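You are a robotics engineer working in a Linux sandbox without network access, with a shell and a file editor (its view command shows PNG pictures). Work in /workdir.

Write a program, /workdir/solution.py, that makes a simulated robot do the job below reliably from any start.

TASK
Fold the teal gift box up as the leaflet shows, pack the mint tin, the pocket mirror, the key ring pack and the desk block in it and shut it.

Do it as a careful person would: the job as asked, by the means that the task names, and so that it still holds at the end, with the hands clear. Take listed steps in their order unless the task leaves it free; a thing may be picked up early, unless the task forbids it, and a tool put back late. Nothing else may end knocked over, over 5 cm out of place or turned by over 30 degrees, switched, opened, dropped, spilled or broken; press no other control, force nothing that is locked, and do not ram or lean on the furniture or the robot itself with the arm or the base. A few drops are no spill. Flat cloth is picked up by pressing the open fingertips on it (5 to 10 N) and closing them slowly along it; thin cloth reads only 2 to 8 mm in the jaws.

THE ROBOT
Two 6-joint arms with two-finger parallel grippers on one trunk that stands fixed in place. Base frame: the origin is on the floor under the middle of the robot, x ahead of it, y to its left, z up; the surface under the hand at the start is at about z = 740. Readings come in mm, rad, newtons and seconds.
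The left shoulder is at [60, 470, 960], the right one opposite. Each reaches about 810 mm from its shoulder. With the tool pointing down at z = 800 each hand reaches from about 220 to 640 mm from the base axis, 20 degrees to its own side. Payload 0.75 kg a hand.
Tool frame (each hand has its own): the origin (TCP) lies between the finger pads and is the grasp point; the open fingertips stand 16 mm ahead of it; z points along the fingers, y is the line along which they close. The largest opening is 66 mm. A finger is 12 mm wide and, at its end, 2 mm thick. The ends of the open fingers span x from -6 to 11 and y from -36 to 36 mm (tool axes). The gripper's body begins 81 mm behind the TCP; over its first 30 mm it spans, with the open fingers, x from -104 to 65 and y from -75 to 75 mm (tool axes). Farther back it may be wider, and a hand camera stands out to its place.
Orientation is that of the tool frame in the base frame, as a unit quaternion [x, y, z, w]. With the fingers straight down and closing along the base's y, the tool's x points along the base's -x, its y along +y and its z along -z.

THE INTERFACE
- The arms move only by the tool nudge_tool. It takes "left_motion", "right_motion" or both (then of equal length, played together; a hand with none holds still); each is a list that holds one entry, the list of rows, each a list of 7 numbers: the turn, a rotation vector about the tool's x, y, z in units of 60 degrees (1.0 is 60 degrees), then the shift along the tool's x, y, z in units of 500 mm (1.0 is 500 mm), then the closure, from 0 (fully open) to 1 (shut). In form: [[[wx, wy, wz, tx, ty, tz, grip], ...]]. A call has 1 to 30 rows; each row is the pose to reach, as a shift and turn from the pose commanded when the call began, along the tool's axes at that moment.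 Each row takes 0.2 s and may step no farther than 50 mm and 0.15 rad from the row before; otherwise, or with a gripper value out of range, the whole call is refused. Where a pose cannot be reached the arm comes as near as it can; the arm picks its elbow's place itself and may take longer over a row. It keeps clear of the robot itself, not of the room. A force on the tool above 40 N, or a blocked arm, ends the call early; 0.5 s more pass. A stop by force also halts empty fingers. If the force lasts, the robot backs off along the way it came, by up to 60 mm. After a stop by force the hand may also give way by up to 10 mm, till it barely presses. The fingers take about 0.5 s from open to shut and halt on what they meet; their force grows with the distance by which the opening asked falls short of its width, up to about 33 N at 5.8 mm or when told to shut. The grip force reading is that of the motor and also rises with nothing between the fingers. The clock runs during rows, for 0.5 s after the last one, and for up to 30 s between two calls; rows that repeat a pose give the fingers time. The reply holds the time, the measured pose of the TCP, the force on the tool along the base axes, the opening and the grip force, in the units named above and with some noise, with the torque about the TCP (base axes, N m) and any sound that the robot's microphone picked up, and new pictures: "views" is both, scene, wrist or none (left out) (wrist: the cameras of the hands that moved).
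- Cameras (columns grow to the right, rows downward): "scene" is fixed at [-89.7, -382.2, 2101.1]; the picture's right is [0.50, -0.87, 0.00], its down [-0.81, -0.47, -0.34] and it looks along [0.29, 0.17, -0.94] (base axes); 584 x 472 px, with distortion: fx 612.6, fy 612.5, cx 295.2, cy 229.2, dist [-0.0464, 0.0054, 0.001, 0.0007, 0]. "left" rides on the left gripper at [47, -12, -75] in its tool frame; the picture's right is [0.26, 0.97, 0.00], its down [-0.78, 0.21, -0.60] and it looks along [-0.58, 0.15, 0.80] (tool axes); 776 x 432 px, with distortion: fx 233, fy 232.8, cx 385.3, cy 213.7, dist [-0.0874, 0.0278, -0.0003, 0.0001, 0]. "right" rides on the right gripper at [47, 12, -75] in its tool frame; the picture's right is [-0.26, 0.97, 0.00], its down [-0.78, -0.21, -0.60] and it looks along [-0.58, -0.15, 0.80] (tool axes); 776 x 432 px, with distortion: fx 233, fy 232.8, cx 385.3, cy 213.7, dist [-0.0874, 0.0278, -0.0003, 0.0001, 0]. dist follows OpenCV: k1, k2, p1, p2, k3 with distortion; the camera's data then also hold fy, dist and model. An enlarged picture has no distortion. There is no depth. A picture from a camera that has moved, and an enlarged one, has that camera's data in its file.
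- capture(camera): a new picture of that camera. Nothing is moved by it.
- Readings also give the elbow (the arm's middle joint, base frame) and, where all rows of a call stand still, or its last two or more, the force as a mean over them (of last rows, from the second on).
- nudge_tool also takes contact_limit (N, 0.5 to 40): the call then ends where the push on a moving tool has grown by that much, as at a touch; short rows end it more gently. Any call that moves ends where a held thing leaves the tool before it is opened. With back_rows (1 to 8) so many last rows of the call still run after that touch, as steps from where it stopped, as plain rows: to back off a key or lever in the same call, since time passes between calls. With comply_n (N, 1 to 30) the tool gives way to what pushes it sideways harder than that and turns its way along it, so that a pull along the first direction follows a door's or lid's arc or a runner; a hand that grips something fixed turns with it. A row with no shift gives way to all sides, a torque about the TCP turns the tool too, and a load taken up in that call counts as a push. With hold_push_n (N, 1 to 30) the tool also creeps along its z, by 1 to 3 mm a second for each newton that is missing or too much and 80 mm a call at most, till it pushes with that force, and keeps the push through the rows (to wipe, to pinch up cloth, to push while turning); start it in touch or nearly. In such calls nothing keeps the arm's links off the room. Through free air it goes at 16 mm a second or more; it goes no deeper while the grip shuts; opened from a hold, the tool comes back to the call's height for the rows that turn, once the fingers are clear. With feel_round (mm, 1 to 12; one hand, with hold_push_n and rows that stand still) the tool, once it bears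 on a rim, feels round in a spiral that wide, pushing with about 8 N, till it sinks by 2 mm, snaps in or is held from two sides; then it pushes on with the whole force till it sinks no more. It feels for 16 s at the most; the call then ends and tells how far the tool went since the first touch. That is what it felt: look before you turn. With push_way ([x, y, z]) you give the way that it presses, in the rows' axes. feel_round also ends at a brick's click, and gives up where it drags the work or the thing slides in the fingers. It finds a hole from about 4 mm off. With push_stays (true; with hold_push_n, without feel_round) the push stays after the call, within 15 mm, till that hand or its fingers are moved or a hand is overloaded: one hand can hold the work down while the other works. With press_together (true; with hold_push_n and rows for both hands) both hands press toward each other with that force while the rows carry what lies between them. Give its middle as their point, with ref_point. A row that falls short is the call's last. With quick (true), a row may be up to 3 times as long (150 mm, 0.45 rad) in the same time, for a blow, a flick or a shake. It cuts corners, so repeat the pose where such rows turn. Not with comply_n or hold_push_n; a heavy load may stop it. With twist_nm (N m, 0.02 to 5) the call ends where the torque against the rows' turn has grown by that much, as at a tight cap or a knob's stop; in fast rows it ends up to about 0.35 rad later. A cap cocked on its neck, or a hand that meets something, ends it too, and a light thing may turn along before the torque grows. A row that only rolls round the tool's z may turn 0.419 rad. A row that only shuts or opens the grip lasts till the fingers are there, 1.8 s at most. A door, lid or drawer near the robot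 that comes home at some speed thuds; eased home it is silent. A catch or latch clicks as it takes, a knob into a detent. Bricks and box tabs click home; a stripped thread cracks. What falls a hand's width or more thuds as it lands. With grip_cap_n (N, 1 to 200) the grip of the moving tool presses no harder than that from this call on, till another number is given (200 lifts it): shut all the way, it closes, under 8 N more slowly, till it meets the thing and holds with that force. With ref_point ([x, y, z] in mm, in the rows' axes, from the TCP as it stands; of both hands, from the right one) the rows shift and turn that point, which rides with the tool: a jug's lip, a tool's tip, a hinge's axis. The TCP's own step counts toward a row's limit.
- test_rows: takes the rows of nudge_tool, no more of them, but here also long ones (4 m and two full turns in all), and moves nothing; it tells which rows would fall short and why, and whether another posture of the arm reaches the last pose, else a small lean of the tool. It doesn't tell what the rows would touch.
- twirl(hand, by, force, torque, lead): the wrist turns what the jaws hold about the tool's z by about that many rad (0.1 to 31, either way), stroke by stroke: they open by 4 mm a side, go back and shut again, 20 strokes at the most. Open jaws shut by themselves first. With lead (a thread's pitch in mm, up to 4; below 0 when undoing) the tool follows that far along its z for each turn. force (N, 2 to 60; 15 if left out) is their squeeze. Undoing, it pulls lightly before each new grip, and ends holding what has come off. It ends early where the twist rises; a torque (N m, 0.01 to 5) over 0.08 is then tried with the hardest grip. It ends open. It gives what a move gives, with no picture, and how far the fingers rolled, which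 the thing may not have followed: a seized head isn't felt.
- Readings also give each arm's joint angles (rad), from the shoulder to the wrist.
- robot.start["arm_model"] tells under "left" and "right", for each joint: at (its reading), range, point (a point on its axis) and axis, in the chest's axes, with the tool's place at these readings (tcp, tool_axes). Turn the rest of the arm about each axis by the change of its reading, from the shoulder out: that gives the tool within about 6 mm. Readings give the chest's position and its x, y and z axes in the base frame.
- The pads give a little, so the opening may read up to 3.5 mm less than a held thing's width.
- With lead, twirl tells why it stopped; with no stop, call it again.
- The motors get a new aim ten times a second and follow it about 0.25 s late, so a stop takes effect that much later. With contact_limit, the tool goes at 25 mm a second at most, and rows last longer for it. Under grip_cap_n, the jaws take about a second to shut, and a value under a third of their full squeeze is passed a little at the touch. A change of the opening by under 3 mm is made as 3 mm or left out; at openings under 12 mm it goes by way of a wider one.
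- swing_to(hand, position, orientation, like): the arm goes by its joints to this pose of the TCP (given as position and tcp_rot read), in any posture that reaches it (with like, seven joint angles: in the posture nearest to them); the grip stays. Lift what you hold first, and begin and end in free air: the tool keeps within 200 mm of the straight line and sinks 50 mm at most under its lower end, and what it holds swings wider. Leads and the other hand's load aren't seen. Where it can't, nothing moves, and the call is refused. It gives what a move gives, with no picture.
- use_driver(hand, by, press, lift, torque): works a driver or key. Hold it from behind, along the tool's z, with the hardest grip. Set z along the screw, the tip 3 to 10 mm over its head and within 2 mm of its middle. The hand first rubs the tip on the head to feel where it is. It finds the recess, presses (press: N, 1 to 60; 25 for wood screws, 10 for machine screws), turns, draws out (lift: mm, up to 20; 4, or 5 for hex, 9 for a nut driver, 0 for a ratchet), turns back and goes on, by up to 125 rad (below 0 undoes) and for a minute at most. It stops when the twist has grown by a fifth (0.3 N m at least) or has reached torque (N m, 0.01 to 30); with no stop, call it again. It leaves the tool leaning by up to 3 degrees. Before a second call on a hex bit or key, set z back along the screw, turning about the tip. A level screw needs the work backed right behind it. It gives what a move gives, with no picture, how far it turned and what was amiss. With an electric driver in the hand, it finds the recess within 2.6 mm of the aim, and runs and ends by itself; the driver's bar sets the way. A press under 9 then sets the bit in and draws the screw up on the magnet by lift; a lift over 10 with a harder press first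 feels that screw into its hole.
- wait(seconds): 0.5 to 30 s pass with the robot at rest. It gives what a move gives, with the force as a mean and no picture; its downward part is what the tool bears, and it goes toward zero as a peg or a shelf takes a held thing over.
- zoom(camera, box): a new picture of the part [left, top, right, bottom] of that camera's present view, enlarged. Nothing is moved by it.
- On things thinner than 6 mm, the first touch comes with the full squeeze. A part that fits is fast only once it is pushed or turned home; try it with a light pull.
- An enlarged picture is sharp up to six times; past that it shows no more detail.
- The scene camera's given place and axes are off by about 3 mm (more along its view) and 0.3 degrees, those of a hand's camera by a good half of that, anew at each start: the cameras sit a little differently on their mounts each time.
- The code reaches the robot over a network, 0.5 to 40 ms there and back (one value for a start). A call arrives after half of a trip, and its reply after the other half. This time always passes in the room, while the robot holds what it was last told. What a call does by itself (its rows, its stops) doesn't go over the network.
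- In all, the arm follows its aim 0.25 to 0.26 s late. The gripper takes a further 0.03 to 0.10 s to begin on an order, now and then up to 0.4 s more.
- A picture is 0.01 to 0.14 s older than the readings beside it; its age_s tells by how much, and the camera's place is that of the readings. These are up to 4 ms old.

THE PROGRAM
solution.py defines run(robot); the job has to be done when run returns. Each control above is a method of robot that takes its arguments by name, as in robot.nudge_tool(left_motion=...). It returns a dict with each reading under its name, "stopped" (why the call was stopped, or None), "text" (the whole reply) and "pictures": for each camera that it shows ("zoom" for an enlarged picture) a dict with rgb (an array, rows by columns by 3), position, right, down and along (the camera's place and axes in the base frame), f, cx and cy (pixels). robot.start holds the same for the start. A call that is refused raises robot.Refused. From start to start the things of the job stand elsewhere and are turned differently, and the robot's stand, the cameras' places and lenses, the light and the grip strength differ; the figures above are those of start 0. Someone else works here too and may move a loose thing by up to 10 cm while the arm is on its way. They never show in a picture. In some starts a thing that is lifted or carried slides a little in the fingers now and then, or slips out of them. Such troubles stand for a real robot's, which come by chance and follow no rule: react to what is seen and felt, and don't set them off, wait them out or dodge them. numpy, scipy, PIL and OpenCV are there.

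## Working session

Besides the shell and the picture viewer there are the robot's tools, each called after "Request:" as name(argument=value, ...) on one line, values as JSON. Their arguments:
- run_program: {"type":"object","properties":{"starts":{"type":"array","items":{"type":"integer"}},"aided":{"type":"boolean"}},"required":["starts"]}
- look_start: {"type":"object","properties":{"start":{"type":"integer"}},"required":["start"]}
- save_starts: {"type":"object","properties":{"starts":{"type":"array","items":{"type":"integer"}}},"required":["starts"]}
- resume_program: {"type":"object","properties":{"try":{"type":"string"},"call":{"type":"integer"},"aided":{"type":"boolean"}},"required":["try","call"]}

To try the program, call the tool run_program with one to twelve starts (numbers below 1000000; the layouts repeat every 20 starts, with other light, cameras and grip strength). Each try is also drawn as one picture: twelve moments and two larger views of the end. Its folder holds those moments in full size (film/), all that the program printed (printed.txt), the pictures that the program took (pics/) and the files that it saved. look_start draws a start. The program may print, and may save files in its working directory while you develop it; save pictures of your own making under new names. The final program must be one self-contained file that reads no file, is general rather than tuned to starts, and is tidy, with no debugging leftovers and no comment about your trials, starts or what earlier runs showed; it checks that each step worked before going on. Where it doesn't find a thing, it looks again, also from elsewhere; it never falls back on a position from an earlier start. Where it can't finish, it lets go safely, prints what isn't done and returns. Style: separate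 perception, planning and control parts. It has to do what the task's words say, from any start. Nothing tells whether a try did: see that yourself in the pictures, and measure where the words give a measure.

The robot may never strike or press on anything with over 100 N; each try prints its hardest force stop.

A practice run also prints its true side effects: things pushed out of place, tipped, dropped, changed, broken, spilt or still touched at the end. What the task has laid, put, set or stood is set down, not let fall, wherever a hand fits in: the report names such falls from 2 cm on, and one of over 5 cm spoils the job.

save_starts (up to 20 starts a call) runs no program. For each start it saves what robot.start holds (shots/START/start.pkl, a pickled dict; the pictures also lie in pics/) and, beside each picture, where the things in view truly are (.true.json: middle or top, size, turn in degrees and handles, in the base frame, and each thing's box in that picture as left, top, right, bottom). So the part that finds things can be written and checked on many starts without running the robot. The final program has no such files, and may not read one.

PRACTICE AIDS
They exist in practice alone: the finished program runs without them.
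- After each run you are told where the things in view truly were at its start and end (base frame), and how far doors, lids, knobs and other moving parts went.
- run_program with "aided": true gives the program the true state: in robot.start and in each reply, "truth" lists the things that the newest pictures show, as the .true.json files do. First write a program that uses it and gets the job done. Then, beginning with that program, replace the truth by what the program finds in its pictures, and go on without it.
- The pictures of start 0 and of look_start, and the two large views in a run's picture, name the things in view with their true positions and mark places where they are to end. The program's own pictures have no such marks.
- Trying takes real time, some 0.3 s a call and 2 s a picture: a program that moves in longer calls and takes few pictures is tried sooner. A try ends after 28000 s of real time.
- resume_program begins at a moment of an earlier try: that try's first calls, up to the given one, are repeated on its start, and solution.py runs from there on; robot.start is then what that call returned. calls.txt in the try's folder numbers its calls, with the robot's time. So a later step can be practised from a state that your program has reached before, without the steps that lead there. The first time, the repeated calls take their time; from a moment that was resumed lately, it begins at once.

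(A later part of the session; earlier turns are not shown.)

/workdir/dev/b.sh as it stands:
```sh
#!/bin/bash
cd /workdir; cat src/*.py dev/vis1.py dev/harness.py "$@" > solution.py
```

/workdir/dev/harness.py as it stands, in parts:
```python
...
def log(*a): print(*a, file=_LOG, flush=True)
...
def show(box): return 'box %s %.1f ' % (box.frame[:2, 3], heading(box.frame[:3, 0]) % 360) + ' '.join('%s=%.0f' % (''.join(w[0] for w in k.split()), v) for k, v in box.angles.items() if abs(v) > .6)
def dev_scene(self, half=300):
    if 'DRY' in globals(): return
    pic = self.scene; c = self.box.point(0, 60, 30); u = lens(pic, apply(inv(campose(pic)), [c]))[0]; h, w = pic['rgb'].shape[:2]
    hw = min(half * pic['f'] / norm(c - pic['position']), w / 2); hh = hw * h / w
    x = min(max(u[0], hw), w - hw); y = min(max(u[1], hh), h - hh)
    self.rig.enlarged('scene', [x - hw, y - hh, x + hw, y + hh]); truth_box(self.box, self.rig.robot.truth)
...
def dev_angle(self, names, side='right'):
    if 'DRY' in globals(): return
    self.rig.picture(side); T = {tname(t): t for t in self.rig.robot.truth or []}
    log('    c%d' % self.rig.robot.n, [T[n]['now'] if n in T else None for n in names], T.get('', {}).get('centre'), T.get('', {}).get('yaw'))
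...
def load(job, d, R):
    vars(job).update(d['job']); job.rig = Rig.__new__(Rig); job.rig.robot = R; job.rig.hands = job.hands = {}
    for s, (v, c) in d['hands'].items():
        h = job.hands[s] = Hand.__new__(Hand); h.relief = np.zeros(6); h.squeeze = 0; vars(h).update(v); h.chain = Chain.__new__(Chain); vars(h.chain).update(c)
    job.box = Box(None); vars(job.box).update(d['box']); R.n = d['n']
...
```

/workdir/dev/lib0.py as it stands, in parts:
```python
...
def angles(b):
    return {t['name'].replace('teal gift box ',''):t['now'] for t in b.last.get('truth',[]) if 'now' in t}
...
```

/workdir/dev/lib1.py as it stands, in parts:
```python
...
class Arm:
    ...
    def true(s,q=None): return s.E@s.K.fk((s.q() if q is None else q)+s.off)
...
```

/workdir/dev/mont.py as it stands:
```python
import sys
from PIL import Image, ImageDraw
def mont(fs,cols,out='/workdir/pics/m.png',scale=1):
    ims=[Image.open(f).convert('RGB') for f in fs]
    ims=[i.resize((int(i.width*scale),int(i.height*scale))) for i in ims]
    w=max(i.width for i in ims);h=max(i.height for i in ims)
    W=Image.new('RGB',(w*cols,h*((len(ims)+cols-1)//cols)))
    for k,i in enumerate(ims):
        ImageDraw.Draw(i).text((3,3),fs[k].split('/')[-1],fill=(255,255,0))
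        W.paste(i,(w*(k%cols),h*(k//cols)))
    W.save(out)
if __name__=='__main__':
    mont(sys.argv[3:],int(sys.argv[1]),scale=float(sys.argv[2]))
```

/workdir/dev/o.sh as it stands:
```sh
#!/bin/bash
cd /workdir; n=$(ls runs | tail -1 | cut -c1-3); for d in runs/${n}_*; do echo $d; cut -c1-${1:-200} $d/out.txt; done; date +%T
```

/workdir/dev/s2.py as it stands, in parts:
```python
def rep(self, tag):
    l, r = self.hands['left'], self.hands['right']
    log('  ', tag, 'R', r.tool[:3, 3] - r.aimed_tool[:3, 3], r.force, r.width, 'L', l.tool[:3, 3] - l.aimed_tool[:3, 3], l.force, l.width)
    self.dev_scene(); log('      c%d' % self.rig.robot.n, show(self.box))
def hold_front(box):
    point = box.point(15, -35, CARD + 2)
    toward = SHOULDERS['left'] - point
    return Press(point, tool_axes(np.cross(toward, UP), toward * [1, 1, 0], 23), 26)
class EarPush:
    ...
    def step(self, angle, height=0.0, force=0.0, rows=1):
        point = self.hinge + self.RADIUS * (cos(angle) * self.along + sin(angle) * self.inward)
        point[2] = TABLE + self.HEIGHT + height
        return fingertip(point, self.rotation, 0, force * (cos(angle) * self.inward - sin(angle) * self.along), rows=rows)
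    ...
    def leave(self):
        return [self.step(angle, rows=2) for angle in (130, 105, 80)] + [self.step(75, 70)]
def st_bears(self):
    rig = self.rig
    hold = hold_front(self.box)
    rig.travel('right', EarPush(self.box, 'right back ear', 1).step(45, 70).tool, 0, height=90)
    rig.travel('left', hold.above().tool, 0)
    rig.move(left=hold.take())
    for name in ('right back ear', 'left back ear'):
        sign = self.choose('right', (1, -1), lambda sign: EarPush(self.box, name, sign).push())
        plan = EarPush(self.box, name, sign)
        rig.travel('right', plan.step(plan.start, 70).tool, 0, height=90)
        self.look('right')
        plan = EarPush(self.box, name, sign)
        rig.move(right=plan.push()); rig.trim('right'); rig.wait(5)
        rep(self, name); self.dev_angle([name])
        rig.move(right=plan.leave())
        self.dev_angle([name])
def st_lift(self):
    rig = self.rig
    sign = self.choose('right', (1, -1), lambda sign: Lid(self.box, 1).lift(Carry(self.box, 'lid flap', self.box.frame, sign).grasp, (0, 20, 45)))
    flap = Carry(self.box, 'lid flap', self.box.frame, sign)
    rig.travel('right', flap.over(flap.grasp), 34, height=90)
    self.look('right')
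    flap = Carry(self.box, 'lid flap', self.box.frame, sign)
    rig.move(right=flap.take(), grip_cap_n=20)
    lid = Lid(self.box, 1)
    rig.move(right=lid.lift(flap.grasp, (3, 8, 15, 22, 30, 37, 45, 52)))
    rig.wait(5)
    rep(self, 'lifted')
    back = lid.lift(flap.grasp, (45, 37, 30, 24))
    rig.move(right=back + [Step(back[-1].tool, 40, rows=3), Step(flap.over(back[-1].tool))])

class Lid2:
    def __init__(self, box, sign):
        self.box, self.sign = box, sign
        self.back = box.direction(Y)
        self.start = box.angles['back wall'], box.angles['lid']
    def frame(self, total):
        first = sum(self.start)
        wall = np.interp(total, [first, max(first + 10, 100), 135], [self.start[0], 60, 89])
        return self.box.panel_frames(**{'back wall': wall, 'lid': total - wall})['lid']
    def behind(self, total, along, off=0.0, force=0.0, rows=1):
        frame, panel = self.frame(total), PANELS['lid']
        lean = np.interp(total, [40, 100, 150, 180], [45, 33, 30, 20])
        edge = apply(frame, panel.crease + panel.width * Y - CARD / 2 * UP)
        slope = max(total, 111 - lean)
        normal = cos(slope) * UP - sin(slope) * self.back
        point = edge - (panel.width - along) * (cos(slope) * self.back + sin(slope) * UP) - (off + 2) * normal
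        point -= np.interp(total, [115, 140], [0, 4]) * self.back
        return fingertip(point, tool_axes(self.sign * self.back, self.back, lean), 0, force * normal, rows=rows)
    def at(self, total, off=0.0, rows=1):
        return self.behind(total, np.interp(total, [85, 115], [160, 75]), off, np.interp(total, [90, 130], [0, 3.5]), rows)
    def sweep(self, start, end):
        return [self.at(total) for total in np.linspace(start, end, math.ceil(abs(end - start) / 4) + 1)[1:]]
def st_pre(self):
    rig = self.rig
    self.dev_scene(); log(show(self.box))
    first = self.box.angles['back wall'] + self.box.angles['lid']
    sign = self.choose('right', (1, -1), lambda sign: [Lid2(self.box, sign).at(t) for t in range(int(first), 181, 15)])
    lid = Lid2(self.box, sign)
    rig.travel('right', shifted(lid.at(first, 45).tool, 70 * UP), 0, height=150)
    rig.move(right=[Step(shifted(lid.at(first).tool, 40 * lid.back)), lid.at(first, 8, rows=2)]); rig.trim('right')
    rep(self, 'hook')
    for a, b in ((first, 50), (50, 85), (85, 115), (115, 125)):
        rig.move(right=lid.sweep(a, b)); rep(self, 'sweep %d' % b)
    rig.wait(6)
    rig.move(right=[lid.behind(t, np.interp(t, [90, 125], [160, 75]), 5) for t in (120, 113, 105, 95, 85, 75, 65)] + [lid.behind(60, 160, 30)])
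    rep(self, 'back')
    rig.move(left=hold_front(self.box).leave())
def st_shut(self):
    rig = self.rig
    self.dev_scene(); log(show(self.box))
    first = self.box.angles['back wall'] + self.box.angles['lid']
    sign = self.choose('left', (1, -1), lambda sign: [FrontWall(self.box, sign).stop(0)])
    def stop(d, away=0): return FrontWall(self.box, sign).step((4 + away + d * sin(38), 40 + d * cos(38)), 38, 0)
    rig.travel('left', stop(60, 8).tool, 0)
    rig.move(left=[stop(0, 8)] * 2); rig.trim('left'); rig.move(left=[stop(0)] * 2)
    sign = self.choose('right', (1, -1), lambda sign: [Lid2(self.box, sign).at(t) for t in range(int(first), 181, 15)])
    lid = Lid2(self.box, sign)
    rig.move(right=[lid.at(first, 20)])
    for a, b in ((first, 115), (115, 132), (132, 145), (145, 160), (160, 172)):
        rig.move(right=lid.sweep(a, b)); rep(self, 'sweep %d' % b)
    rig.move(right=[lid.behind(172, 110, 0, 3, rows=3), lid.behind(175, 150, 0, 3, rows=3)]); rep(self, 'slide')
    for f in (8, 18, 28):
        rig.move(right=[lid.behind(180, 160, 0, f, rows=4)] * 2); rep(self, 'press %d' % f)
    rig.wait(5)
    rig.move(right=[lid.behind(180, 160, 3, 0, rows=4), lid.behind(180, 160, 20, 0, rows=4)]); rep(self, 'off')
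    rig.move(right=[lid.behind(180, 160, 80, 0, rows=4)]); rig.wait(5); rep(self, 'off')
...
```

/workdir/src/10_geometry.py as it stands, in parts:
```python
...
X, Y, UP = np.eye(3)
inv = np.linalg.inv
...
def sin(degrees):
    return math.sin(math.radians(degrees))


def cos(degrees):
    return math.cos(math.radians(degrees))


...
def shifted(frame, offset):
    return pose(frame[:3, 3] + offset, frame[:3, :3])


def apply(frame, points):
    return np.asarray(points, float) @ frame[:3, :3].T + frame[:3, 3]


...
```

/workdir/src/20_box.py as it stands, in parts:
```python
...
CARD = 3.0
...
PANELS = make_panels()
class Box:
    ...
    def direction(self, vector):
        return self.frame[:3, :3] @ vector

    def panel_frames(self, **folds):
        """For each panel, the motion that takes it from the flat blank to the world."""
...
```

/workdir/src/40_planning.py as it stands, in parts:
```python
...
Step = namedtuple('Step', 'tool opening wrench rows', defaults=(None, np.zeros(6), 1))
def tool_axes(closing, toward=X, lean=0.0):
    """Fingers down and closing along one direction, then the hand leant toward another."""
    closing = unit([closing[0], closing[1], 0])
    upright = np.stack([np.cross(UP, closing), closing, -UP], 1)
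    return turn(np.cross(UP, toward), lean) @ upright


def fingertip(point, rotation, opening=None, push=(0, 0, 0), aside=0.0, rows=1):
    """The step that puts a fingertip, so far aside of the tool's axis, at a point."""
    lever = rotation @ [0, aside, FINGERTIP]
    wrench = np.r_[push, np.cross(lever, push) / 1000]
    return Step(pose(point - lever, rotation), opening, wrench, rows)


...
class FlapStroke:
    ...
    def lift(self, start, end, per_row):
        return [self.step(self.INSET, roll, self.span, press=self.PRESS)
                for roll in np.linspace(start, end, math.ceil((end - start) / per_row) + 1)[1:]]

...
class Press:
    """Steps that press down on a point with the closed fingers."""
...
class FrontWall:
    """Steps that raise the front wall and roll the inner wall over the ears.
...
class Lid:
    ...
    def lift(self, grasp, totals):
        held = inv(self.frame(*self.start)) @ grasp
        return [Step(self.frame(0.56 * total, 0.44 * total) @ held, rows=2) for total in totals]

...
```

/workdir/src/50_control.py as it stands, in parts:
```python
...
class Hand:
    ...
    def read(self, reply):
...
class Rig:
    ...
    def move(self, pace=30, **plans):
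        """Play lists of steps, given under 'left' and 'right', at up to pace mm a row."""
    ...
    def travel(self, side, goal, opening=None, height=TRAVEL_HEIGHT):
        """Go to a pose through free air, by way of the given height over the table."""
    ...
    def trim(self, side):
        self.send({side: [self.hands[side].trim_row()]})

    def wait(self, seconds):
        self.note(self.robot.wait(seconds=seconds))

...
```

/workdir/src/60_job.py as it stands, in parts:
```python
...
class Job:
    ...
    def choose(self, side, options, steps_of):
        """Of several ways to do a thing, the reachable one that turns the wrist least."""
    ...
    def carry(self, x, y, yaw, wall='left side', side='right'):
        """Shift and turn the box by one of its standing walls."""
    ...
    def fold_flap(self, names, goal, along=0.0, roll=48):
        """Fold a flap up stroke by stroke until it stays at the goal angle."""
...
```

```bash
cd /workdir; dev/o.sh | sed 's/fw=[0-9]* wt=[0-9]* iw=[0-9]*//; s/rfe=90 lfe=90//'
```

```text
runs/049_start10
resumed /workdir/runs/048_start10/ck_lift.pkl
box [ 364.8 -141.1] 180.5  bw=4 l=8 lf=99 rs=89 ls=89  rbe=94 lbe=94 rlw=78 llw=78
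   hook R [-0.6  1.6 -0.2] [ 2.1  0.  -2.2] 0.0 L [-1.6  2.8  0.8] [-0.7  0.5 23.8] 0.0
      c578 box [ 364.7 -141.1] 180.4  bw=4 l=8 lf=99 rs=89 ls=89  rbe=94 lbe=94 rlw=78 llw=78
   sweep 50 R [-1.5  0.   0.9] [ 2.7 -2.2 -0.7] 0.0 L [-1.6  2.8  0.8] [-1.2  1.9 24.2] 0.0
      c580 box [ 364.7 -141.1] 180.4  bw=22 l=28 lf=99 rs=89 ls=89  rbe=94 lbe=94 rlw=78 llw=78
   sweep 85 R [-0.2  0.2  1.1] [-0.4 -1.5 -3.3] 0.0 L [-1.6  2.8  0.8] [-1.1  0.7 23.7] 0.0
      c582 box [ 364.7 -141.1] 180.4  bw=46 l=36 lf=99 rs=89 ls=89  rbe=94 lbe=94 rlw=78 llw=78
   sweep 115 R [-1.9  0.6 -0.4] [ 0.6 -1.6  1.7] 0.0 L [-1.6  2.8  0.8] [-0.9  0.4 23.7] 0.0
      c584 box [ 364.8 -140.8] 180.5  bw=76 l=35 lf=99 rs=89 ls=89  rbe=94 lbe=94 rlw=78 llw=78
   sweep 125 R [-3.2  2.2 -1.7] [-2.4 -2.9  0.6] 0.0 L [-1.6  2.8  0.8] [-1.   0.6 23.8] 0.0
      c586 box [ 364.9 -141.1] 180.5  bw=89 l=34 lf=99 rs=89 ls=89  rbe=94 lbe=94 rlw=78 llw=78
   back R [-1.2  1.9 -1.9] [-1.9  1.3  0.8] 0.0 L [-1.6  2.8  0.8] [ 0.4  1.6 25.1] 0.0
      c589 box [ 364.7 -141.1] 180.4  bw=38 l=15 lf=99 rs=89 ls=89  rbe=94 lbe=94 rlw=78 llw=78
box [ 364.6 -141.3] 180.4  bw=38 l=15 lf=99 rs=89 ls=89  rbe=94 lbe=94 rlw=78 llw=78
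CKPT pre call 591 t 1126.1 wall 52
box [ 364.6 -141.3] 180.4  bw=38 l=15 lf=99 rs=89 ls=89  rbe=94 lbe=94 rlw=78 llw=78
   sweep 115 R [-3.6  0.8 -2.3] [-0.9 -1.   1.3] 0.0 L [ 0.2  0.6 -1.2] [-2.5  3.3  1.2] 0.0
      c599 box [ 364.8 -140.1] 180.5  bw=83 l=25 lf=99 rs=89 ls=89  rbe=94 lbe=94 rlw=78 llw=78
   sweep 132 R [-2.1 -0.8 -2.9] [-3.5 -4.6  1.6] 0.0 L [ 0.3  0.7 -1.3] [-1.3  4.2  1.5] 0.0
      c601 box [ 365.4 -140.3] 180.8  bw=91 l=40 lf=99 rs=89 ls=89  rbe=94 lbe=94 rlw=78 llw=78
   sweep 145 R [ 7.3 -9.3  6.2] [ -6.9 -15.7  18.5] 0.0 L [ 8.6  6.6 -2.4] [-1.3  8.2  4.5] 0.0
      c603 box [ 374.3 -133.1] 181.4  bw=91 l=41 lf=99 rs=89 ls=89  rbe=99 lbe=99 rlw=77 llw=78
  TEXT 604 ['stopped in row 4 (right hand): the force on the tool passed its limit at 43 N (the readings are from after the stop); the commanded pose is now the measured one']
Traceback (most recent call last):
  File "solution.py", line 1221, in run
    f(job)
    ~^^^^^
  File "solution.py", line 1332, in st_shut
    rig.move(right=lid.sweep(a, b)); rep(self, 'sweep %d' % b)
    ~~~~~~~~^^^^^^^^^^^^^^^^^^^^^^^
  File "solution.py", line 753, in move
    self.send(rows, **options)
    ~~~~~~~~~^^^^^^^^^^^^^^^^^
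  File "solution.py", line 775, in send
    raise Stopped(reply['stopped'] or 'out of reach')
<run_path>.Stopped: stopped in row 4 (right hand): the force on the tool passed its limit at 43 N (the readings are from after the stop); the commanded pose is now the measured one

end wall 79
13:39:42
```

```bash
cd /workdir; python3 dev/mont.py 2 1 $(ls runs/049_start10/pics/*zoom.png | tail -6 | sed -n '1p;4p;5p;6p')
```

```text
(no output)
```

View /workdir/pics/m.png

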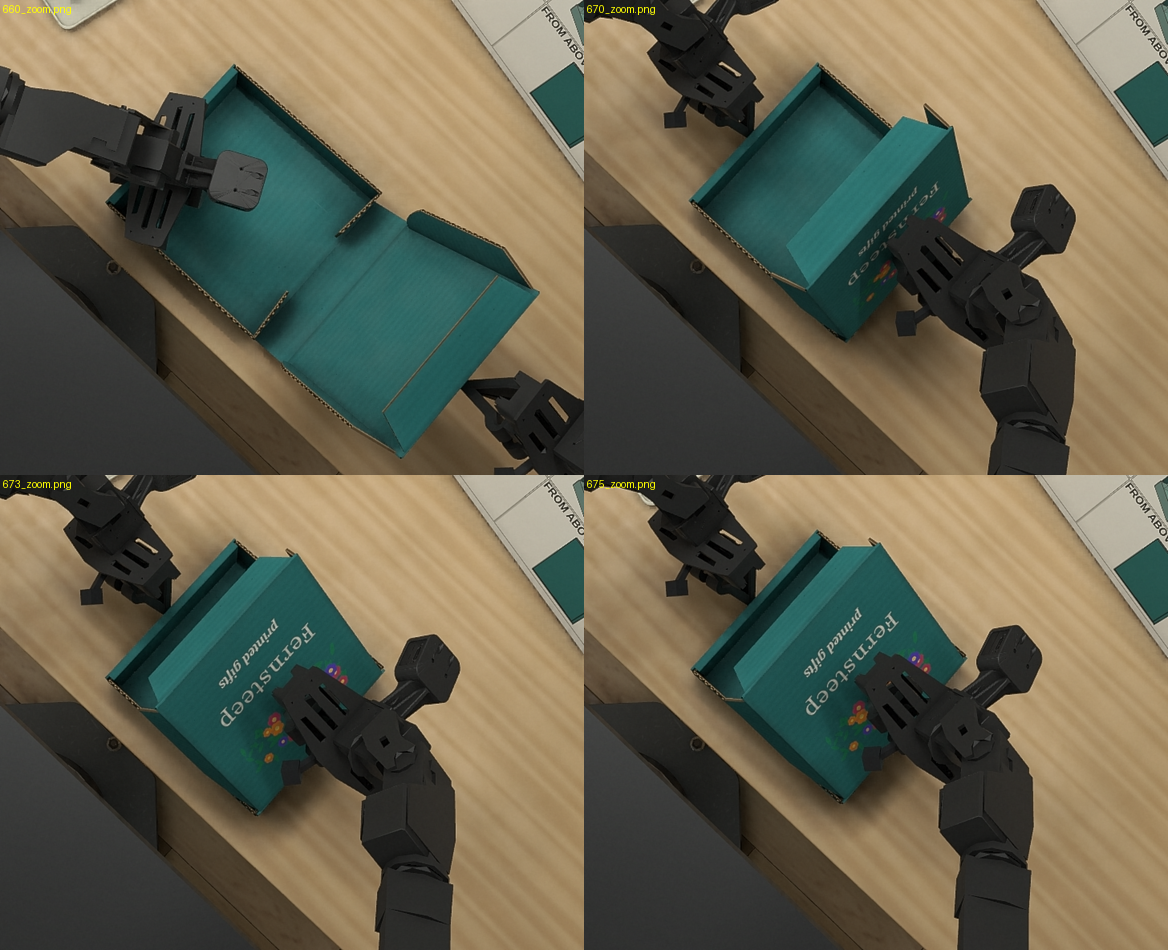

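```bash
cd /workdir
python3 - <<'E'
s=open('dev/s2.py').read()
s=s[:s.index('STAGES')]+'''
def st_wings(j):
    j.fold_flap(['left lid wing'], 88, along=20)
    j.carry(405, -140, 180)
    j.fold_flap(['right lid wing'], 88, along=-28)
    j.carry(365, -140, 180)
STAGES = [('place', None), ('wings', st_wings), ('bears', st_bears), ('lift', st_lift), ('pre', st_pre), ('shut', st_shut)]
'''
s=s.replace("return Press(point, tool_axes(np.cross(toward, UP), toward * [1, 1, 0], 23), 26)","return Press(point, tool_axes(box.direction(-Y), toward * [1, 1, 0], 23), 26)")
s=s.replace("    for a, b in ((first, 50), (50, 85), (85, 115), (115, 125)):","    for a, b in ((first, 125),):")
s=s.replace("        rep(self, name); self.dev_angle([name])\n","").replace("        self.dev_angle([name])\n","")
open('dev/s2.py','w').write(s)
E
dev/b.sh dev/s2.py; python3 dev/dry.py runs/046_start10/ck_place.pkl | tail -3
```

```text
end wall 2

dry ok
```

Request:
resume_program(try="046_start10", call=542, aided=true)

```text
start 10: the program ran to its end; ended at 1243 s after 99 calls; force stops 0; side effects: gift box front is still touched; gift box lid is still touched; picture: runs/050_start10/film.png
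truly, at the start (base frame, mm): teal gift box middle [406.0, -191.0, 741.0], turned 162.0 degrees; mint tin middle [429.0, 176.0, 752.0], turned -10.0 degrees; teal gift box inside top [405.0, -192.0, 743.0], turned 162.0 degrees; pocket mirror middle [531.0, 258.0, 752.0], turned 7.0 degrees; key ring pack middle [451.0, 276.0, 752.0], turned -16.0 degrees; desk block middle [507.0, 157.0, 752.0], turned -17.0 degrees; teal gift box right side middle [290.0, -153.0, 741.0], turned to 0.0 degrees (shut 90.0, open 0.0); teal gift box right front ear middle [329.0, -32.0, 741.0], turned to -0.0 degrees (shut 90.0, open 0.0); teal gift box front wall middle [445.0, -70.0, 741.0], turned to -0.0 degrees (shut 90.0, open 0.0); teal gift box wall top middle [454.0, -43.0, 741.0], turned to -0.0 degrees (shut 90.0, open 0.0); order tray middle [480.0, 217.0, 744.0], turned -13.0 degrees; teal gift box inner wall middle [462.0, -17.0, 741.0], turned to 0.0 degrees (shut 90.0, open 0.0); teal gift box right back ear middle [251.0, -273.0, 741.0], turned to 0.0 degrees (shut 90.0, open 0.0); teal gift box back wall middle [366.0, -311.0, 741.0], turned to -0.0 degrees (shut 90.0, open 0.0); white printed t-shirt middle [536.0, 465.0, 764.0], its own corners (two of the hem, then the upper outer ends) [[529.0, 495.0, 741.0], [517.0, 473.0, 741.0], [560.0, 416.0, 741.0], [456.0, 481.0, 747.0]], the middle of its top edge [597.0, 466.0, 750.0], 23% lying open; teal gift box left side middle [521.0, -228.0, 741.0], turned to 0.0 degrees (shut 90.0, open 0.0)
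truly, at the end (base frame, mm): teal gift box middle [367.0, -143.0, 741.0], turned -180.0 degrees; mint tin middle [429.0, 176.0, 752.0], turned -10.0 degrees; pocket mirror middle [531.0, 258.0, 752.0], turned 7.0 degrees; key ring pack middle [451.0, 276.0, 752.0], turned -16.0 degrees; desk block middle [507.0, 157.0, 752.0], turned -17.0 degrees; teal gift box wall top middle [366.0, -45.0, 792.0], turned to 83.9 degrees (shut 90.0, open 0.0); teal gift box front wall middle [366.0, -41.0, 767.0], turned to 89.5 degrees (shut 90.0, open 0.0); teal gift box inner wall middle [366.0, -48.0, 768.0], turned to 95.2 degrees (shut 90.0, open 0.0); teal gift box lid flap middle [366.0, -71.0, 858.0], turned to 100.4 degrees (shut 90.0, open 0.0); teal gift box lid middle [367.0, -163.0, 835.0], turned to 68.9 degrees (shut 90.0, open 0.0); teal gift box right lid wing middle [276.0, -152.0, 819.0], turned to 92.8 degrees (shut 90.0, open 0.0); teal gift box left lid wing middle [458.0, -151.0, 819.0], turned to 92.6 degrees (shut 90.0, open 0.0); teal gift box right side middle [270.0, -144.0, 767.0], turned to 89.8 degrees (shut 90.0, open 0.0); teal gift box left side middle [464.0, -143.0, 767.0], turned to 89.7 degrees (shut 90.0, open 0.0); teal gift box back wall middle [368.0, -247.0, 767.0], turned to 84.4 degrees (shut 90.0, open 0.0); teal gift box right back ear middle [299.0, -242.0, 767.0], turned to 90.6 degrees (shut 90.0, open 0.0)
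truly, parts that move: teal gift box right side turns from 90 (shut) to 0 (open) degrees: 0 at the start, 0 to 89.8 on the way, 89.8 at the end; teal gift box right front ear turns from 90 (shut) to 0 (open) degrees: -0 at the start, -0 to 89.6 on the way, 89.6 at the end; teal gift box front wall turns from 90 (shut) to 0 (open) degrees: -0 at the start, -0 to 89.5 on the way, 89.5 at the end; teal gift box wall top turns from 90 (shut) to 0 (open) degrees: -0 at the start, -0 to 84 on the way, 83.9 at the end; teal gift box inner wall turns from 90 (shut) to 0 (open) degrees: 0 at the start, 0 to 95.2 on the way, 95.2 at the end; teal gift box right back ear turns from 90 (shut) to 0 (open) degrees: 0 at the start, 0 to 171.8 on the way, 90.6 at the end; teal gift box back wall turns from 90 (shut) to 0 (open) degrees: -0 at the start, -0.4 to 90.8 on the way, 84.4 at the end; teal gift box left side turns from 90 (shut) to 0 (open) degrees: 0 at the start, 0 to 89.7 on the way, 89.7 at the end
```

```bash
cd /workdir; dev/o.sh | sed 's/fw=[0-9]* wt=[0-9]* iw=[0-9]*//; s/rfe=90 lfe=90//'
```

```text
runs/050_start10
resumed /workdir/runs/046_start10/ck_place.pkl
t1030 c544 box [ 364.4 -140.6] 180.3  lf=101 rs=89 ls=89  rbe=74 lbe=72 rlw=78 llw=78
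  over left lid wing from 78.5 to 159.60629921259843 w 16.405011038851278 16.5 16.2 0.0 F [ 3.  -1.8 17.9] [ 0.5 -0.8  1.4]
    c550 [157.9] [364.0, -141.0, 742.0] -180.0
t1058 c553 box [ 361.3 -140.9] 179.9  lf=101 rs=89 ls=89  rbe=74 lbe=72 rlw=78 llw=93
t1071 c559 box [ 403.9 -142.4] 179.9  lf=101 rs=89 ls=89  rbe=74 lbe=72 rlw=78 llw=93
  over right lid wing from 77.6 to 159.60629921259843 w 16.405011038851278 13.8 13.8 0.0 F [-10.4  -0.5  25.5] [-3.7  0.7  0.2]
    c565 [159.6] [402.0, -142.0, 742.0] 180.0
t1099 c568 box [ 409.1 -141.8] 180.1  lf=101 rs=89 ls=89  rbe=74 lbe=72 rlw=93 llw=93
box [ 366.5 -142.4] 180.3  lf=101 rs=89 ls=89  rbe=74 lbe=72 rlw=93 llw=93
CKPT wings call 573 t 1109.6 wall 180
t1130 c579 box [ 366.4 -142.5] 180.3  lf=101 rs=89 ls=89  rbe=74 lbe=72 rlw=93 llw=93
t1146 c585 box [ 366.5 -142.6] 180.3  lf=101 rs=89 ls=89  rbe=101 lbe=72 rlw=93 llw=93
box [ 366.5 -142.7] 180.4  lf=101 rs=89 ls=89  rbe=101 lbe=96 rlw=93 llw=93
CKPT bears call 590 t 1158.2 wall 294
t1161 c592 box [ 366.3 -142.7] 180.2  lf=101 rs=89 ls=89  rbe=101 lbe=96 rlw=93 llw=93
   lifted R [-1.  -1.8 -3.4] [-0.6 -3.5  0.5] 2.1 L [-3.1  3.1 -0.7] [-2.1  2.6 24.3] 0.0
      c596 box [ 366.3 -143. ] 180.1  bw=23 l=30 lf=100 rs=89 ls=89  rbe=101 lbe=96 rlw=93 llw=93
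box [ 366.4 -143. ] 180.3  bw=4 l=9 lf=99 rs=89 ls=89  rbe=101 lbe=96 rlw=93 llw=93
CKPT lift call 598 t 1177.8 wall 349
box [ 366.4 -143. ] 180.3  bw=4 l=9 lf=99 rs=89 ls=89  rbe=101 lbe=96 rlw=93 llw=93
   hook R [-0.1  0.4  0.6] [ 1.1 -0.5 -2.2] 0.0 L [-3.   2.8 -0.8] [-2.   2.  24.6] 0.0
      c603 box [ 366.3 -143. ] 180.1  bw=4 l=9 lf=99 rs=89 ls=89  rbe=101 lbe=96 rlw=93 llw=93
   sweep 125 R [-1.7 -1.1 -2.6] [-2.9 -2.5  1.6] 0.0 L [-3.   2.8 -0.8] [-1.   2.1 23. ] 0.0
      c605 box [ 366.4 -142.9] 180.3  bw=82 l=42 lf=99 rs=89 ls=89  rbe=101 lbe=96 rlw=93 llw=93
   back R [-2.4 -0.8 -2.7] [-2.1  1.4  0.2] 0.0 L [-2.9  2.8 -0.8] [-1.8  1.9 24.4] 0.0
      c608 box [ 366.5 -142.9] 180.2  bw=35 l=18 lf=99 rs=89 ls=89  rbe=101 lbe=96 rlw=93 llw=93
box [ 366.6 -143.5] 180.3  bw=35 l=18 lf=99 rs=89 ls=89  rbe=101 lbe=96 rlw=93 llw=93
CKPT pre call 610 t 1202.8 wall 415
box [ 366.6 -143.5] 180.3  bw=35 l=18 lf=99 rs=89 ls=89  rbe=101 lbe=96 rlw=93 llw=93
   sweep 115 R [-1.9 -0.7 -2.1] [ 0.1 -0.5  2. ] 0.0 L [ 1.   0.4 -1.5] [-2.9  3.7  1.7] 0.0
      c618 box [ 367.  -142.1] 180.5  bw=78 l=31 lf=99 rs=89 ls=89  rbe=101 lbe=96 rlw=93 llw=93
   sweep 132 R [-2.1 -3.7 -4.6] [-3.1 -3.   2.1] 0.0 L [ 1.   0.3 -1.6] [-2.9  4.   1.4] 0.0
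      c620 box [ 366.6 -142.2] 180.3  bw=91 l=39 lf=99 rs=89 ls=89  rbe=101 lbe=96 rlw=93 llw=93
   sweep 145 R [-1.1 -3.5 -5.1] [-1.6 -3.3  2.3] 0.0 L [ 1.   0.3 -1.6] [-2.2  3.6  1.1] 0.0
      c622 box [ 367.  -142.3] 180.5  bw=91 l=55 lf=99 rs=89 ls=89  rbe=101 lbe=96 rlw=93 llw=93
   sweep 160 R [-0.8 -3.8 -3.3] [-3.4 -3.8  2. ] 0.0 L [ 1.1  0.2 -1.7] [-1.1  3.5  1.2] 0.0
      c624 box [ 367.  -142.3] 180.5  bw=91 l=69 lf=99 rs=89 ls=89  rbe=101 lbe=96 rlw=93 llw=93
   sweep 172 R [-0.6 -3.3 -4.3] [-3.2 -3.9  2.6] 0.0 L [ 1.1  0.2 -1.8] [-1.7  3.7  1.7] 0.0
      c626 box [ 367.  -142.3] 180.5  bw=91 l=83 lf=99 rs=89 ls=89  rbe=101 lbe=96 rlw=93 llw=93
   slide R [-2.  -4.2 -5.4] [-2.1 -2.7  1.3] 0.0 L [ 1.1  0.2 -1.9] [-1.7  1.5  1.6] 0.0
      c628 box [ 367.1 -142.6] 180.5  bw=90 l=85 lf=99 rs=89 ls=89  rbe=101 lbe=96 rlw=93 llw=93
   press 8 R [-1.5 -7.8 -8.2] [-2.1 -4.9  5.1] 0.0 L [ 1.1 -0.  -1.9] [-1.5  3.4  2.3] 0.0
      c630 box [ 367.1 -142.8] 180.6  bw=91 l=91 lf=99 rs=90 ls=90  rbe=101 lbe=96 rlw=93 llw=93
   press 18 R [-1.4 -7.6 -8.5] [ 3.2  0.3 10.6] 0.0 L [ 1.1 -0.1 -2. ] [-1.1  3.3  1.5] 0.0
      c632 box [ 367.1 -142.8] 180.6  bw=91 l=91 lf=99 rs=90 ls=90  rbe=101 lbe=96 rlw=93 llw=93
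   press 28 R [-1.4 -7.7 -8.6] [ 1.9  0.  17.7] 0.0 L [ 1.1 -0.2 -2.3] [0.2 2.9 0.5] 0.0
      c634 box [ 367.1 -142.8] 180.6  bw=91 l=91 lf=99 rs=90 ls=90  rbe=101 lbe=96 rlw=93 llw=93
   off R [-0.1 -2.  -0.7] [ 0.4 -0.5 -1.9] 0.0 L [ 1.1 -0.3 -2.7] [-0.6  2.5 -0.2] 0.0
      c637 box [ 366.9 -143. ] 180.5  bw=88 l=84 lf=100 rs=90 ls=90  rbe=101 lbe=96 rlw=93 llw=93
   off R [-0.1 -1.1  1. ] [ 1.   0.4 -2.1] 0.0 L [ 0.8 -0.4 -2.7] [-0.6  1.6  0.8] 0.0
      c640 box [ 366.9 -143.2] 180.5  bw=84 l=69 lf=100 rs=90 ls=90  rbe=101 lbe=96 rlw=93 llw=93
box [ 366.9 -143.2] 180.5  bw=84 l=69 lf=100 rs=90 ls=90  rbe=101 lbe=96 rlw=93 llw=93
CKPT shut call 641 t 1243.1 wall 532
end wall 532
13:50:34
```

```bash
cd /workdir
ls runs/002*/pics/*.png runs/003*/pics/*.png | head -30; python3 - <<'E'
import json
for t in json.load(open('/workdir/shots/10/pics/000_scene.true.json'))['things']:
    if 'lid' in t['name'] or 'leaf' in t['name'] or 'inside' in t['name'] or t['name']=='teal gift box': print(t)
E
```

```text
runs/002_start1/pics/000_left.png
runs/002_start1/pics/000_right.png
runs/002_start1/pics/000_scene.png
runs/003_start0/pics/000_left.png
runs/003_start0/pics/000_right.png
runs/003_start0/pics/000_scene.png
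runs/003_start0/pics/001_zoom.png
runs/003_start0/pics/002_zoom.png
runs/003_start0/pics/003_zoom.png
runs/003_start0/pics/004_zoom.png
runs/003_start0/pics/005_zoom.png
runs/003_start0/pics/006_zoom.png
{'name': 'teal gift box', 'centre': [406.0, -191.0, 741.0], 'size': [193.0, 203.0, 3.0], 'yaw': 162.0, 'tilt': 0, 'foot_top_z': [740.0, 743.0], 'box': [308, 210, 385, 313]}
{'name': 'teal gift box inside', 'top': [405.0, -192.0, 743.0], 'size': [166.0, 166.0], 'yaw': 162.0}
```

```bash
cd /workdir; python3 dev/mont.py 3 0.6 runs/003_start0/pics/00[1-6]_zoom.png; ls runs/00[2-9]*/pics | wc -l
```

```text
245
```

View /workdir/pics/m.png

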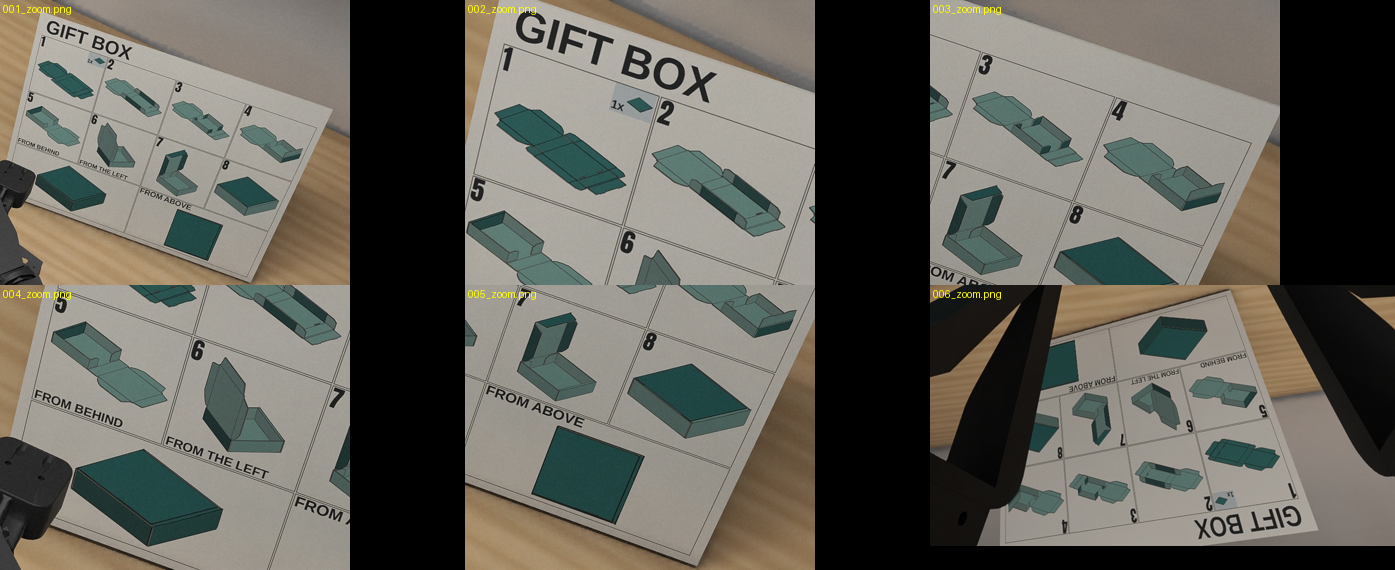

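```bash
cd /workdir; python3 - <<'E'
s=open('dev/s2.py').read()
s=s.replace("""    rig.move(right=lid.lift(flap.grasp, (3, 8, 15, 22, 30, 37, 45, 52)))
""","""    held = inv(self.box.panel_frames()['lid flap']) @ flap.grasp
    def at(total): return Step(self.box.panel_frames(**{'back wall': .44 * total, 'lid': .56 * total, 'lid flap': np.interp(total, [0, 30], [self.box.angles['lid flap'], FLAP])})['lid flap'] @ held, rows=2)
    lid.lift = lambda g, totals: [at(t) for t in totals]
    rig.move(right=lid.lift(flap.grasp, (3, 8, 15, 22, 30, 37, 45, 52)))
""")
s=s.replace("[self.start[0], 60, 89])","[self.start[0], 60, 89]) - np.interp(total, [145, 158, 172, 180], [0, 5, 5, 0])").replace("np.interp(total, [115, 140], [0, 4])","np.interp(total, [115, 140, 145, 158], [0, 4, 4, 0])")
s=s.replace("((first, 115), (115, 132), (132, 145), (145, 160), (160, 172))","((first, 160), (160, 167), (167, 174))")
s=s.replace("lid.behind(172, 110, 0, 3, rows=3), lid.behind(175, 150, 0, 3, rows=3)","lid.behind(175, 110, 0, 3, rows=3), lid.behind(177, 150, 0, 3, rows=3)")
s=s.replace("for f in (8, 18, 28):","for f in (10, 36):")
s+="FLAP = 92\n"
open('dev/s2.py','w').write(s)
E
dev/b.sh dev/s2.py; python3 dev/dry.py runs/050_start10/ck_bears.pkl | tail -2
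```

```text
dry ok
```

Request:
resume_program(try="050_start10", call=590, aided=true)

```text
start 10: the program ran to its end; ended at 1223 s after 37 calls; force stops 1, the hardest at 41 N; side effects: gift box front is still touched; gift box lid is still touched; picture: runs/051_start10/film.png
truly, at the start (base frame, mm): teal gift box middle [406.0, -191.0, 741.0], turned 162.0 degrees; mint tin middle [429.0, 176.0, 752.0], turned -10.0 degrees; teal gift box inside top [405.0, -192.0, 743.0], turned 162.0 degrees; pocket mirror middle [531.0, 258.0, 752.0], turned 7.0 degrees; key ring pack middle [451.0, 276.0, 752.0], turned -16.0 degrees; desk block middle [507.0, 157.0, 752.0], turned -17.0 degrees; teal gift box right side middle [290.0, -153.0, 741.0], turned to 0.0 degrees (shut 90.0, open 0.0); teal gift box right front ear middle [329.0, -32.0, 741.0], turned to -0.0 degrees (shut 90.0, open 0.0); teal gift box front wall middle [445.0, -70.0, 741.0], turned to -0.0 degrees (shut 90.0, open 0.0); teal gift box wall top middle [454.0, -43.0, 741.0], turned to -0.0 degrees (shut 90.0, open 0.0); order tray middle [480.0, 217.0, 744.0], turned -13.0 degrees; teal gift box inner wall middle [462.0, -17.0, 741.0], turned to 0.0 degrees (shut 90.0, open 0.0); teal gift box right back ear middle [251.0, -273.0, 741.0], turned to 0.0 degrees (shut 90.0, open 0.0); teal gift box back wall middle [366.0, -311.0, 741.0], turned to -0.0 degrees (shut 90.0, open 0.0); white printed t-shirt middle [536.0, 465.0, 764.0], its own corners (two of the hem, then the upper outer ends) [[529.0, 495.0, 741.0], [517.0, 473.0, 741.0], [560.0, 416.0, 741.0], [456.0, 481.0, 747.0]], the middle of its top edge [597.0, 466.0, 750.0], 23% lying open; teal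 gift box left side middle [521.0, -228.0, 741.0], turned to 0.0 degrees (shut 90.0, open 0.0)
truly, at the end (base frame, mm): teal gift box middle [379.0, -131.0, 741.0], turned -179.0 degrees; mint tin middle [429.0, 176.0, 752.0], turned -10.0 degrees; pocket mirror middle [531.0, 258.0, 752.0], turned 7.0 degrees; key ring pack middle [451.0, 276.0, 752.0], turned -16.0 degrees; desk block middle [507.0, 157.0, 752.0], turned -17.0 degrees; teal gift box wall top middle [376.0, -32.0, 793.0], turned to 73.9 degrees (shut 90.0, open 0.0); teal gift box front wall middle [376.0, -29.0, 767.0], turned to 89.7 degrees (shut 90.0, open 0.0); teal gift box inner wall middle [376.0, -36.0, 769.0], turned to 105.0 degrees (shut 90.0, open 0.0); teal gift box lid flap middle [377.0, -60.0, 783.0], turned to 90.2 degrees (shut 90.0, open 0.0); teal gift box lid middle [379.0, -158.0, 795.0], turned to 110.4 degrees (shut 90.0, open 0.0); teal gift box right front ear middle [308.0, -34.0, 768.0], turned to 90.1 degrees (shut 90.0, open 0.0); teal gift box left lid wing middle [457.0, -151.0, 781.0], turned to 133.9 degrees (shut 90.0, open 0.0); teal gift box right lid wing middle [301.0, -155.0, 781.0], turned to 134.0 degrees (shut 90.0, open 0.0); teal gift box left side middle [476.0, -129.0, 767.0], turned to 88.0 degrees (shut 90.0, open 0.0); teal gift box right side middle [281.0, -133.0, 767.0], turned to 88.0 degrees (shut 90.0, open 0.0); teal gift box left back ear middle [474.0, -199.0, 767.0], turned to 172.0 degrees (shut 90.0, open 0.0)
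truly, parts that move: teal gift box right side turns from 90 (shut) to 0 (open) degrees: 0 at the start, 0 to 89 on the way, 88 at the end; teal gift box right front ear turns from 90 (shut) to 0 (open) degrees: -0 at the start, -0 to 90.6 on the way, 90.1 at the end; teal gift box front wall turns from 90 (shut) to 0 (open) degrees: -0 at the start, -0 to 90.2 on the way, 89.7 at the end; teal gift box wall top turns from 90 (shut) to 0 (open) degrees: -0 at the start, -0 to 84 on the way, 73.9 at the end; teal gift box inner wall turns from 90 (shut) to 0 (open) degrees: 0 at the start, 0 to 105 on the way, 105 at the end; teal gift box right back ear turns from 90 (shut) to 0 (open) degrees: 0 at the start, 0 to 171.8 on the way, 100.9 at the end; teal gift box back wall turns from 90 (shut) to 0 (open) degrees: -0 at the start, -0.4 to 50.4 on the way, 50.4 at the end; teal gift box left side turns from 90 (shut) to 0 (open) degrees: 0 at the start, 0 to 89.1 on the way, 88 at the end
```

```bash
cd /workdir; dev/o.sh | sed 's/fw=[0-9]* wt=[0-9]* iw=[0-9]*//; s/rfe=90 lfe=90//'
```

```text
runs/051_start10
resumed /workdir/runs/050_start10/ck_bears.pkl
t1161 c592 box [ 366.3 -142.7] 180.2  lf=101 rs=89 ls=89  rbe=101 lbe=96 rlw=93 llw=93
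   lifted R [-1.1 -2.2 -2.7] [-2.9 -3.3  1. ] 2.1 L [-3.   3.1 -1. ] [-1.4  2.4 24.5] 0.0
      c596 box [ 366.3 -142.7] 180.2  bw=22 l=30 lf=92 rs=89 ls=89  rbe=101 lbe=96 rlw=93 llw=93
box [ 366.4 -143. ] 180.3  bw=3 l=8 lf=90 rs=89 ls=89  rbe=101 lbe=96 rlw=93 llw=93
CKPT lift call 598 t 1177.4 wall 55
box [ 366.4 -143. ] 180.3  bw=3 l=8 lf=90 rs=89 ls=89  rbe=101 lbe=96 rlw=93 llw=93
   hook R [ 0.3 -0.3  0.4] [ 1.  -1.1 -2.8] 0.0 L [-3.  3. -1.] [-1.2  3.3 24.6] 0.0
      c603 box [ 366.5 -142.9] 180.2  bw=3 l=8 lf=90 rs=89 ls=89  rbe=101 lbe=96 rlw=93 llw=93
   sweep 125 R [ 0.7 -1.8 -2.5] [-1.7 -2.9  1.7] 0.0 L [-2.9  3.  -1. ] [-1.4  2.7 24.1] 0.0
      c605 box [ 366.7 -142.4] 180.4  bw=46 l=86 lf=90 rs=89 ls=89  rbe=101 lbe=96 rlw=98 llw=99
   back R [-2.3 -0.9 -2.8] [-3.1  1.  -0.1] 0.0 L [-2.9  2.9 -1. ] [-1.6  2.4 24.3] 0.0
      c608 box [ 366.6 -143. ] 180.3  bw=19 l=45 lf=90 rs=89 ls=89  rbe=101 lbe=96 rlw=93 llw=99
box [ 366.6 -143.3] 180.4  bw=19 l=44 lf=90 rs=89 ls=89  rbe=101 lbe=96 rlw=93 llw=93
CKPT pre call 610 t 1202.4 wall 116
box [ 366.6 -143.3] 180.4  bw=19 l=44 lf=90 rs=89 ls=89  rbe=101 lbe=96 rlw=93 llw=93
   sweep 160 R [-1.4 -0.2 -2.7] [-2.8 -2.3  2.7] 0.0 L [ 3.8  4.5 -2.4] [-1.3  4.3  1.4] 0.0
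      c618 box [ 365.7 -137.7] 179.2  bw=46 l=111 lf=90 rs=89 ls=89  rbe=101 lbe=172 rlw=99 llw=100
   sweep 167 R [-0.4 -2.7 -2.9] [-4.9 -4.2  4.4] 0.0 L [ 3.8  4.4 -2.5] [-1.3  2.6  2. ] 0.0
      c620 box [ 366.6 -138. ] 179.7  bw=49 l=115 lf=90 rs=89 ls=89  rbe=101 lbe=172 rlw=104 llw=104
   sweep 174 R [-0.7 -2.7  0.7] [-4.8 -6.4 10.8] 0.0 L [ 3.8  4.3 -2.5] [-1.8  3.2  1.1] 0.0
      c622 box [ 366.5 -138.1] 179.7  bw=50 l=117 lf=90 rs=89 ls=89  rbe=101 lbe=172 rlw=111 llw=111
   slide R [ 11.7 -14.2   3.6] [ -2.3 -10.8  11.9] 0.0 L [ 7.1  7.2 -3.4] [-0.9  5.4  1.4] 0.0
      c624 box [ 372.6 -134.9] 180.9  bw=64 l=112 lf=90 rs=89 ls=89 rfe=91 lfe=90 rbe=101 lbe=172 rlw=124 llw=124
   press 10 R [ 14.2 -18.3   6.7] [ -6.1 -19.3  24.9] 0.0 L [12.8 11.2 -4.1] [-0.5  9.   2.8] 0.0
      c626 box [ 378.3 -130.8] 181.3  bw=69 l=111 lf=90 rs=88 ls=88  rbe=101 lbe=172 rlw=135 llw=135
  TEXT 627 ['stopped in row 5 (right hand): the force on the tool passed its limit at 41 N (the readings are from after the stop); the commanded pose is now the measured one']
Traceback (most recent call last):
  File "solution.py", line 1221, in run
    f(job)
    ~^^^^^
  File "solution.py", line 1336, in st_shut
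    rig.move(right=[lid.behind(180, 160, 0, f, rows=4)] * 2); rep(self, 'press %d' % f)
    ~~~~~~~~^^^^^^^^^^^^^^^^^^^^^^^^^^^^^^^^^^^^^^^^^^^^^^^^
  File "solution.py", line 753, in move
    self.send(rows, **options)
    ~~~~~~~~~^^^^^^^^^^^^^^^^^
  File "solution.py", line 775, in send
    raise Stopped(reply['stopped'] or 'out of reach')
<run_path>.Stopped: stopped in row 5 (right hand): the force on the tool passed its limit at 41 N (the readings are from after the stop); the commanded pose is now the measured one

end wall 168
14:00:55
```

```bash
cd /workdir
python3 - <<'E'
s=open('dev/s2.py').read()
s=s[:s.index('class Lid2')]+'''
class Lid2:
    def __init__(self, box, sign, along, walls, leans):
        self.box, self.sign, self.along, self.leans = box, sign, along, np.transpose(leans)
        self.back = box.direction(Y)
        self.first = box.angles['back wall'] + box.angles['lid']
        self.walls = np.transpose([(self.first, box.angles['back wall'])] + walls)
    def at(self, total, off=0.0, force=None, rows=1, along=None):
        wall, lean, panel, along = np.interp(total, *self.walls), np.interp(total, *self.leans), PANELS['lid'], along or self.along
        frame = self.box.panel_frames(**{'back wall': wall, 'lid': total - wall})['lid']
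        edge = apply(frame, panel.crease + panel.width * Y - CARD / 2 * UP)
        slope = max(total, 111 - lean)
        normal = cos(slope) * UP - sin(slope) * self.back
        point = edge - (panel.width - along) * (cos(slope) * self.back + sin(slope) * UP) - (off + 2) * normal
        if force is None: force = np.interp(total, [self.first, 150], [0, 300 / along])
        return fingertip(point, tool_axes(self.sign * self.back, self.back, lean), 0, force * normal, rows=rows)
    def sweep(self, start, end, off=0):
        return [self.at(total, off) for total in np.linspace(start, end, math.ceil(abs(end - start) / 4) + 1)[1:]]
def first_lid(box, sign): return Lid2(box, sign, 160, [(115, 64)], [(40, 45), (100, 33)])
def second_lid(box, sign): return Lid2(box, sign, 90, [(115, 80), (132, 92), (150, 92), (160, 92 - LAG), (172, 92 - LAG), (180, 91)], [(45, 66), (115, 36), (150, 30), (180, 20)])
def st_pre(self):
    rig = self.rig
    self.dev_scene(); log(show(self.box))
    sign = self.choose('right', (1, -1), lambda sign: [first_lid(self.box, sign).at(t) for t in range(15, 116, 15)])
    lid = first_lid(self.box, sign); first = lid.first
    rig.travel('right', shifted(lid.at(first, 45).tool, 70 * UP), 0, height=150)
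    rig.move(right=[Step(shifted(lid.at(first).tool, 40 * lid.back)), lid.at(first, 8, rows=2)])
    rig.move(right=lid.sweep(first, 115)); rig.wait(6); rep(self, 'sweep')
    rig.move(right=lid.sweep(115, 48, 3)[1::2] + [lid.at(48, 30)])
    rep(self, 'back')
    rig.move(left=hold_front(self.box).leave())
def st_shut(self):
    rig = self.rig
    sign = self.choose('left', (1, -1), lambda sign: [FrontWall(self.box, sign).stop(0)])
    def stop(d, away=0): return FrontWall(self.box, sign).step((4 + away + d * sin(38), 40 + d * cos(38)), 38, 0)
    rig.travel('left', stop(60, 8).tool, 0)
    rig.move(left=[stop(0, 8)] * 2); rig.trim('left'); rig.move(left=[stop(0)] * 2)
    sign = self.choose('right', (1, -1), lambda sign: [second_lid(self.box, sign).at(t) for t in range(50, 181, 15)])
    lid = second_lid(self.box, sign); first = lid.first
    rig.move(right=[lid.at(first, 25, 0, along=160), lid.at(first, 15, 0)])
    for a, b in ((first, 110), (110, 135), (135, 160), (160, 167), (167, 175)):
        rig.move(right=lid.sweep(a, b)); rep(self, 'sweep %d' % b)
    for f in (10, 30):
        rig.move(right=[lid.at(180, 0, f, rows=4)] * 2); rep(self, 'press %d' % f)
    rig.wait(5)
    rig.move(right=[lid.at(180, 3, 0, rows=4), lid.at(180, 20, 0, rows=4)]); rep(self, 'off')
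FLAP = 92; LAG = 7
STAGES = [('lift', None), ('pre', st_pre), ('shut', st_shut)]
'''
open('dev/s2.py','w').write(s)
E
dev/b.sh dev/s2.py; python3 dev/dry.py runs/051_start10/ck_lift.pkl | tail -2
```

```text
dry ok
```

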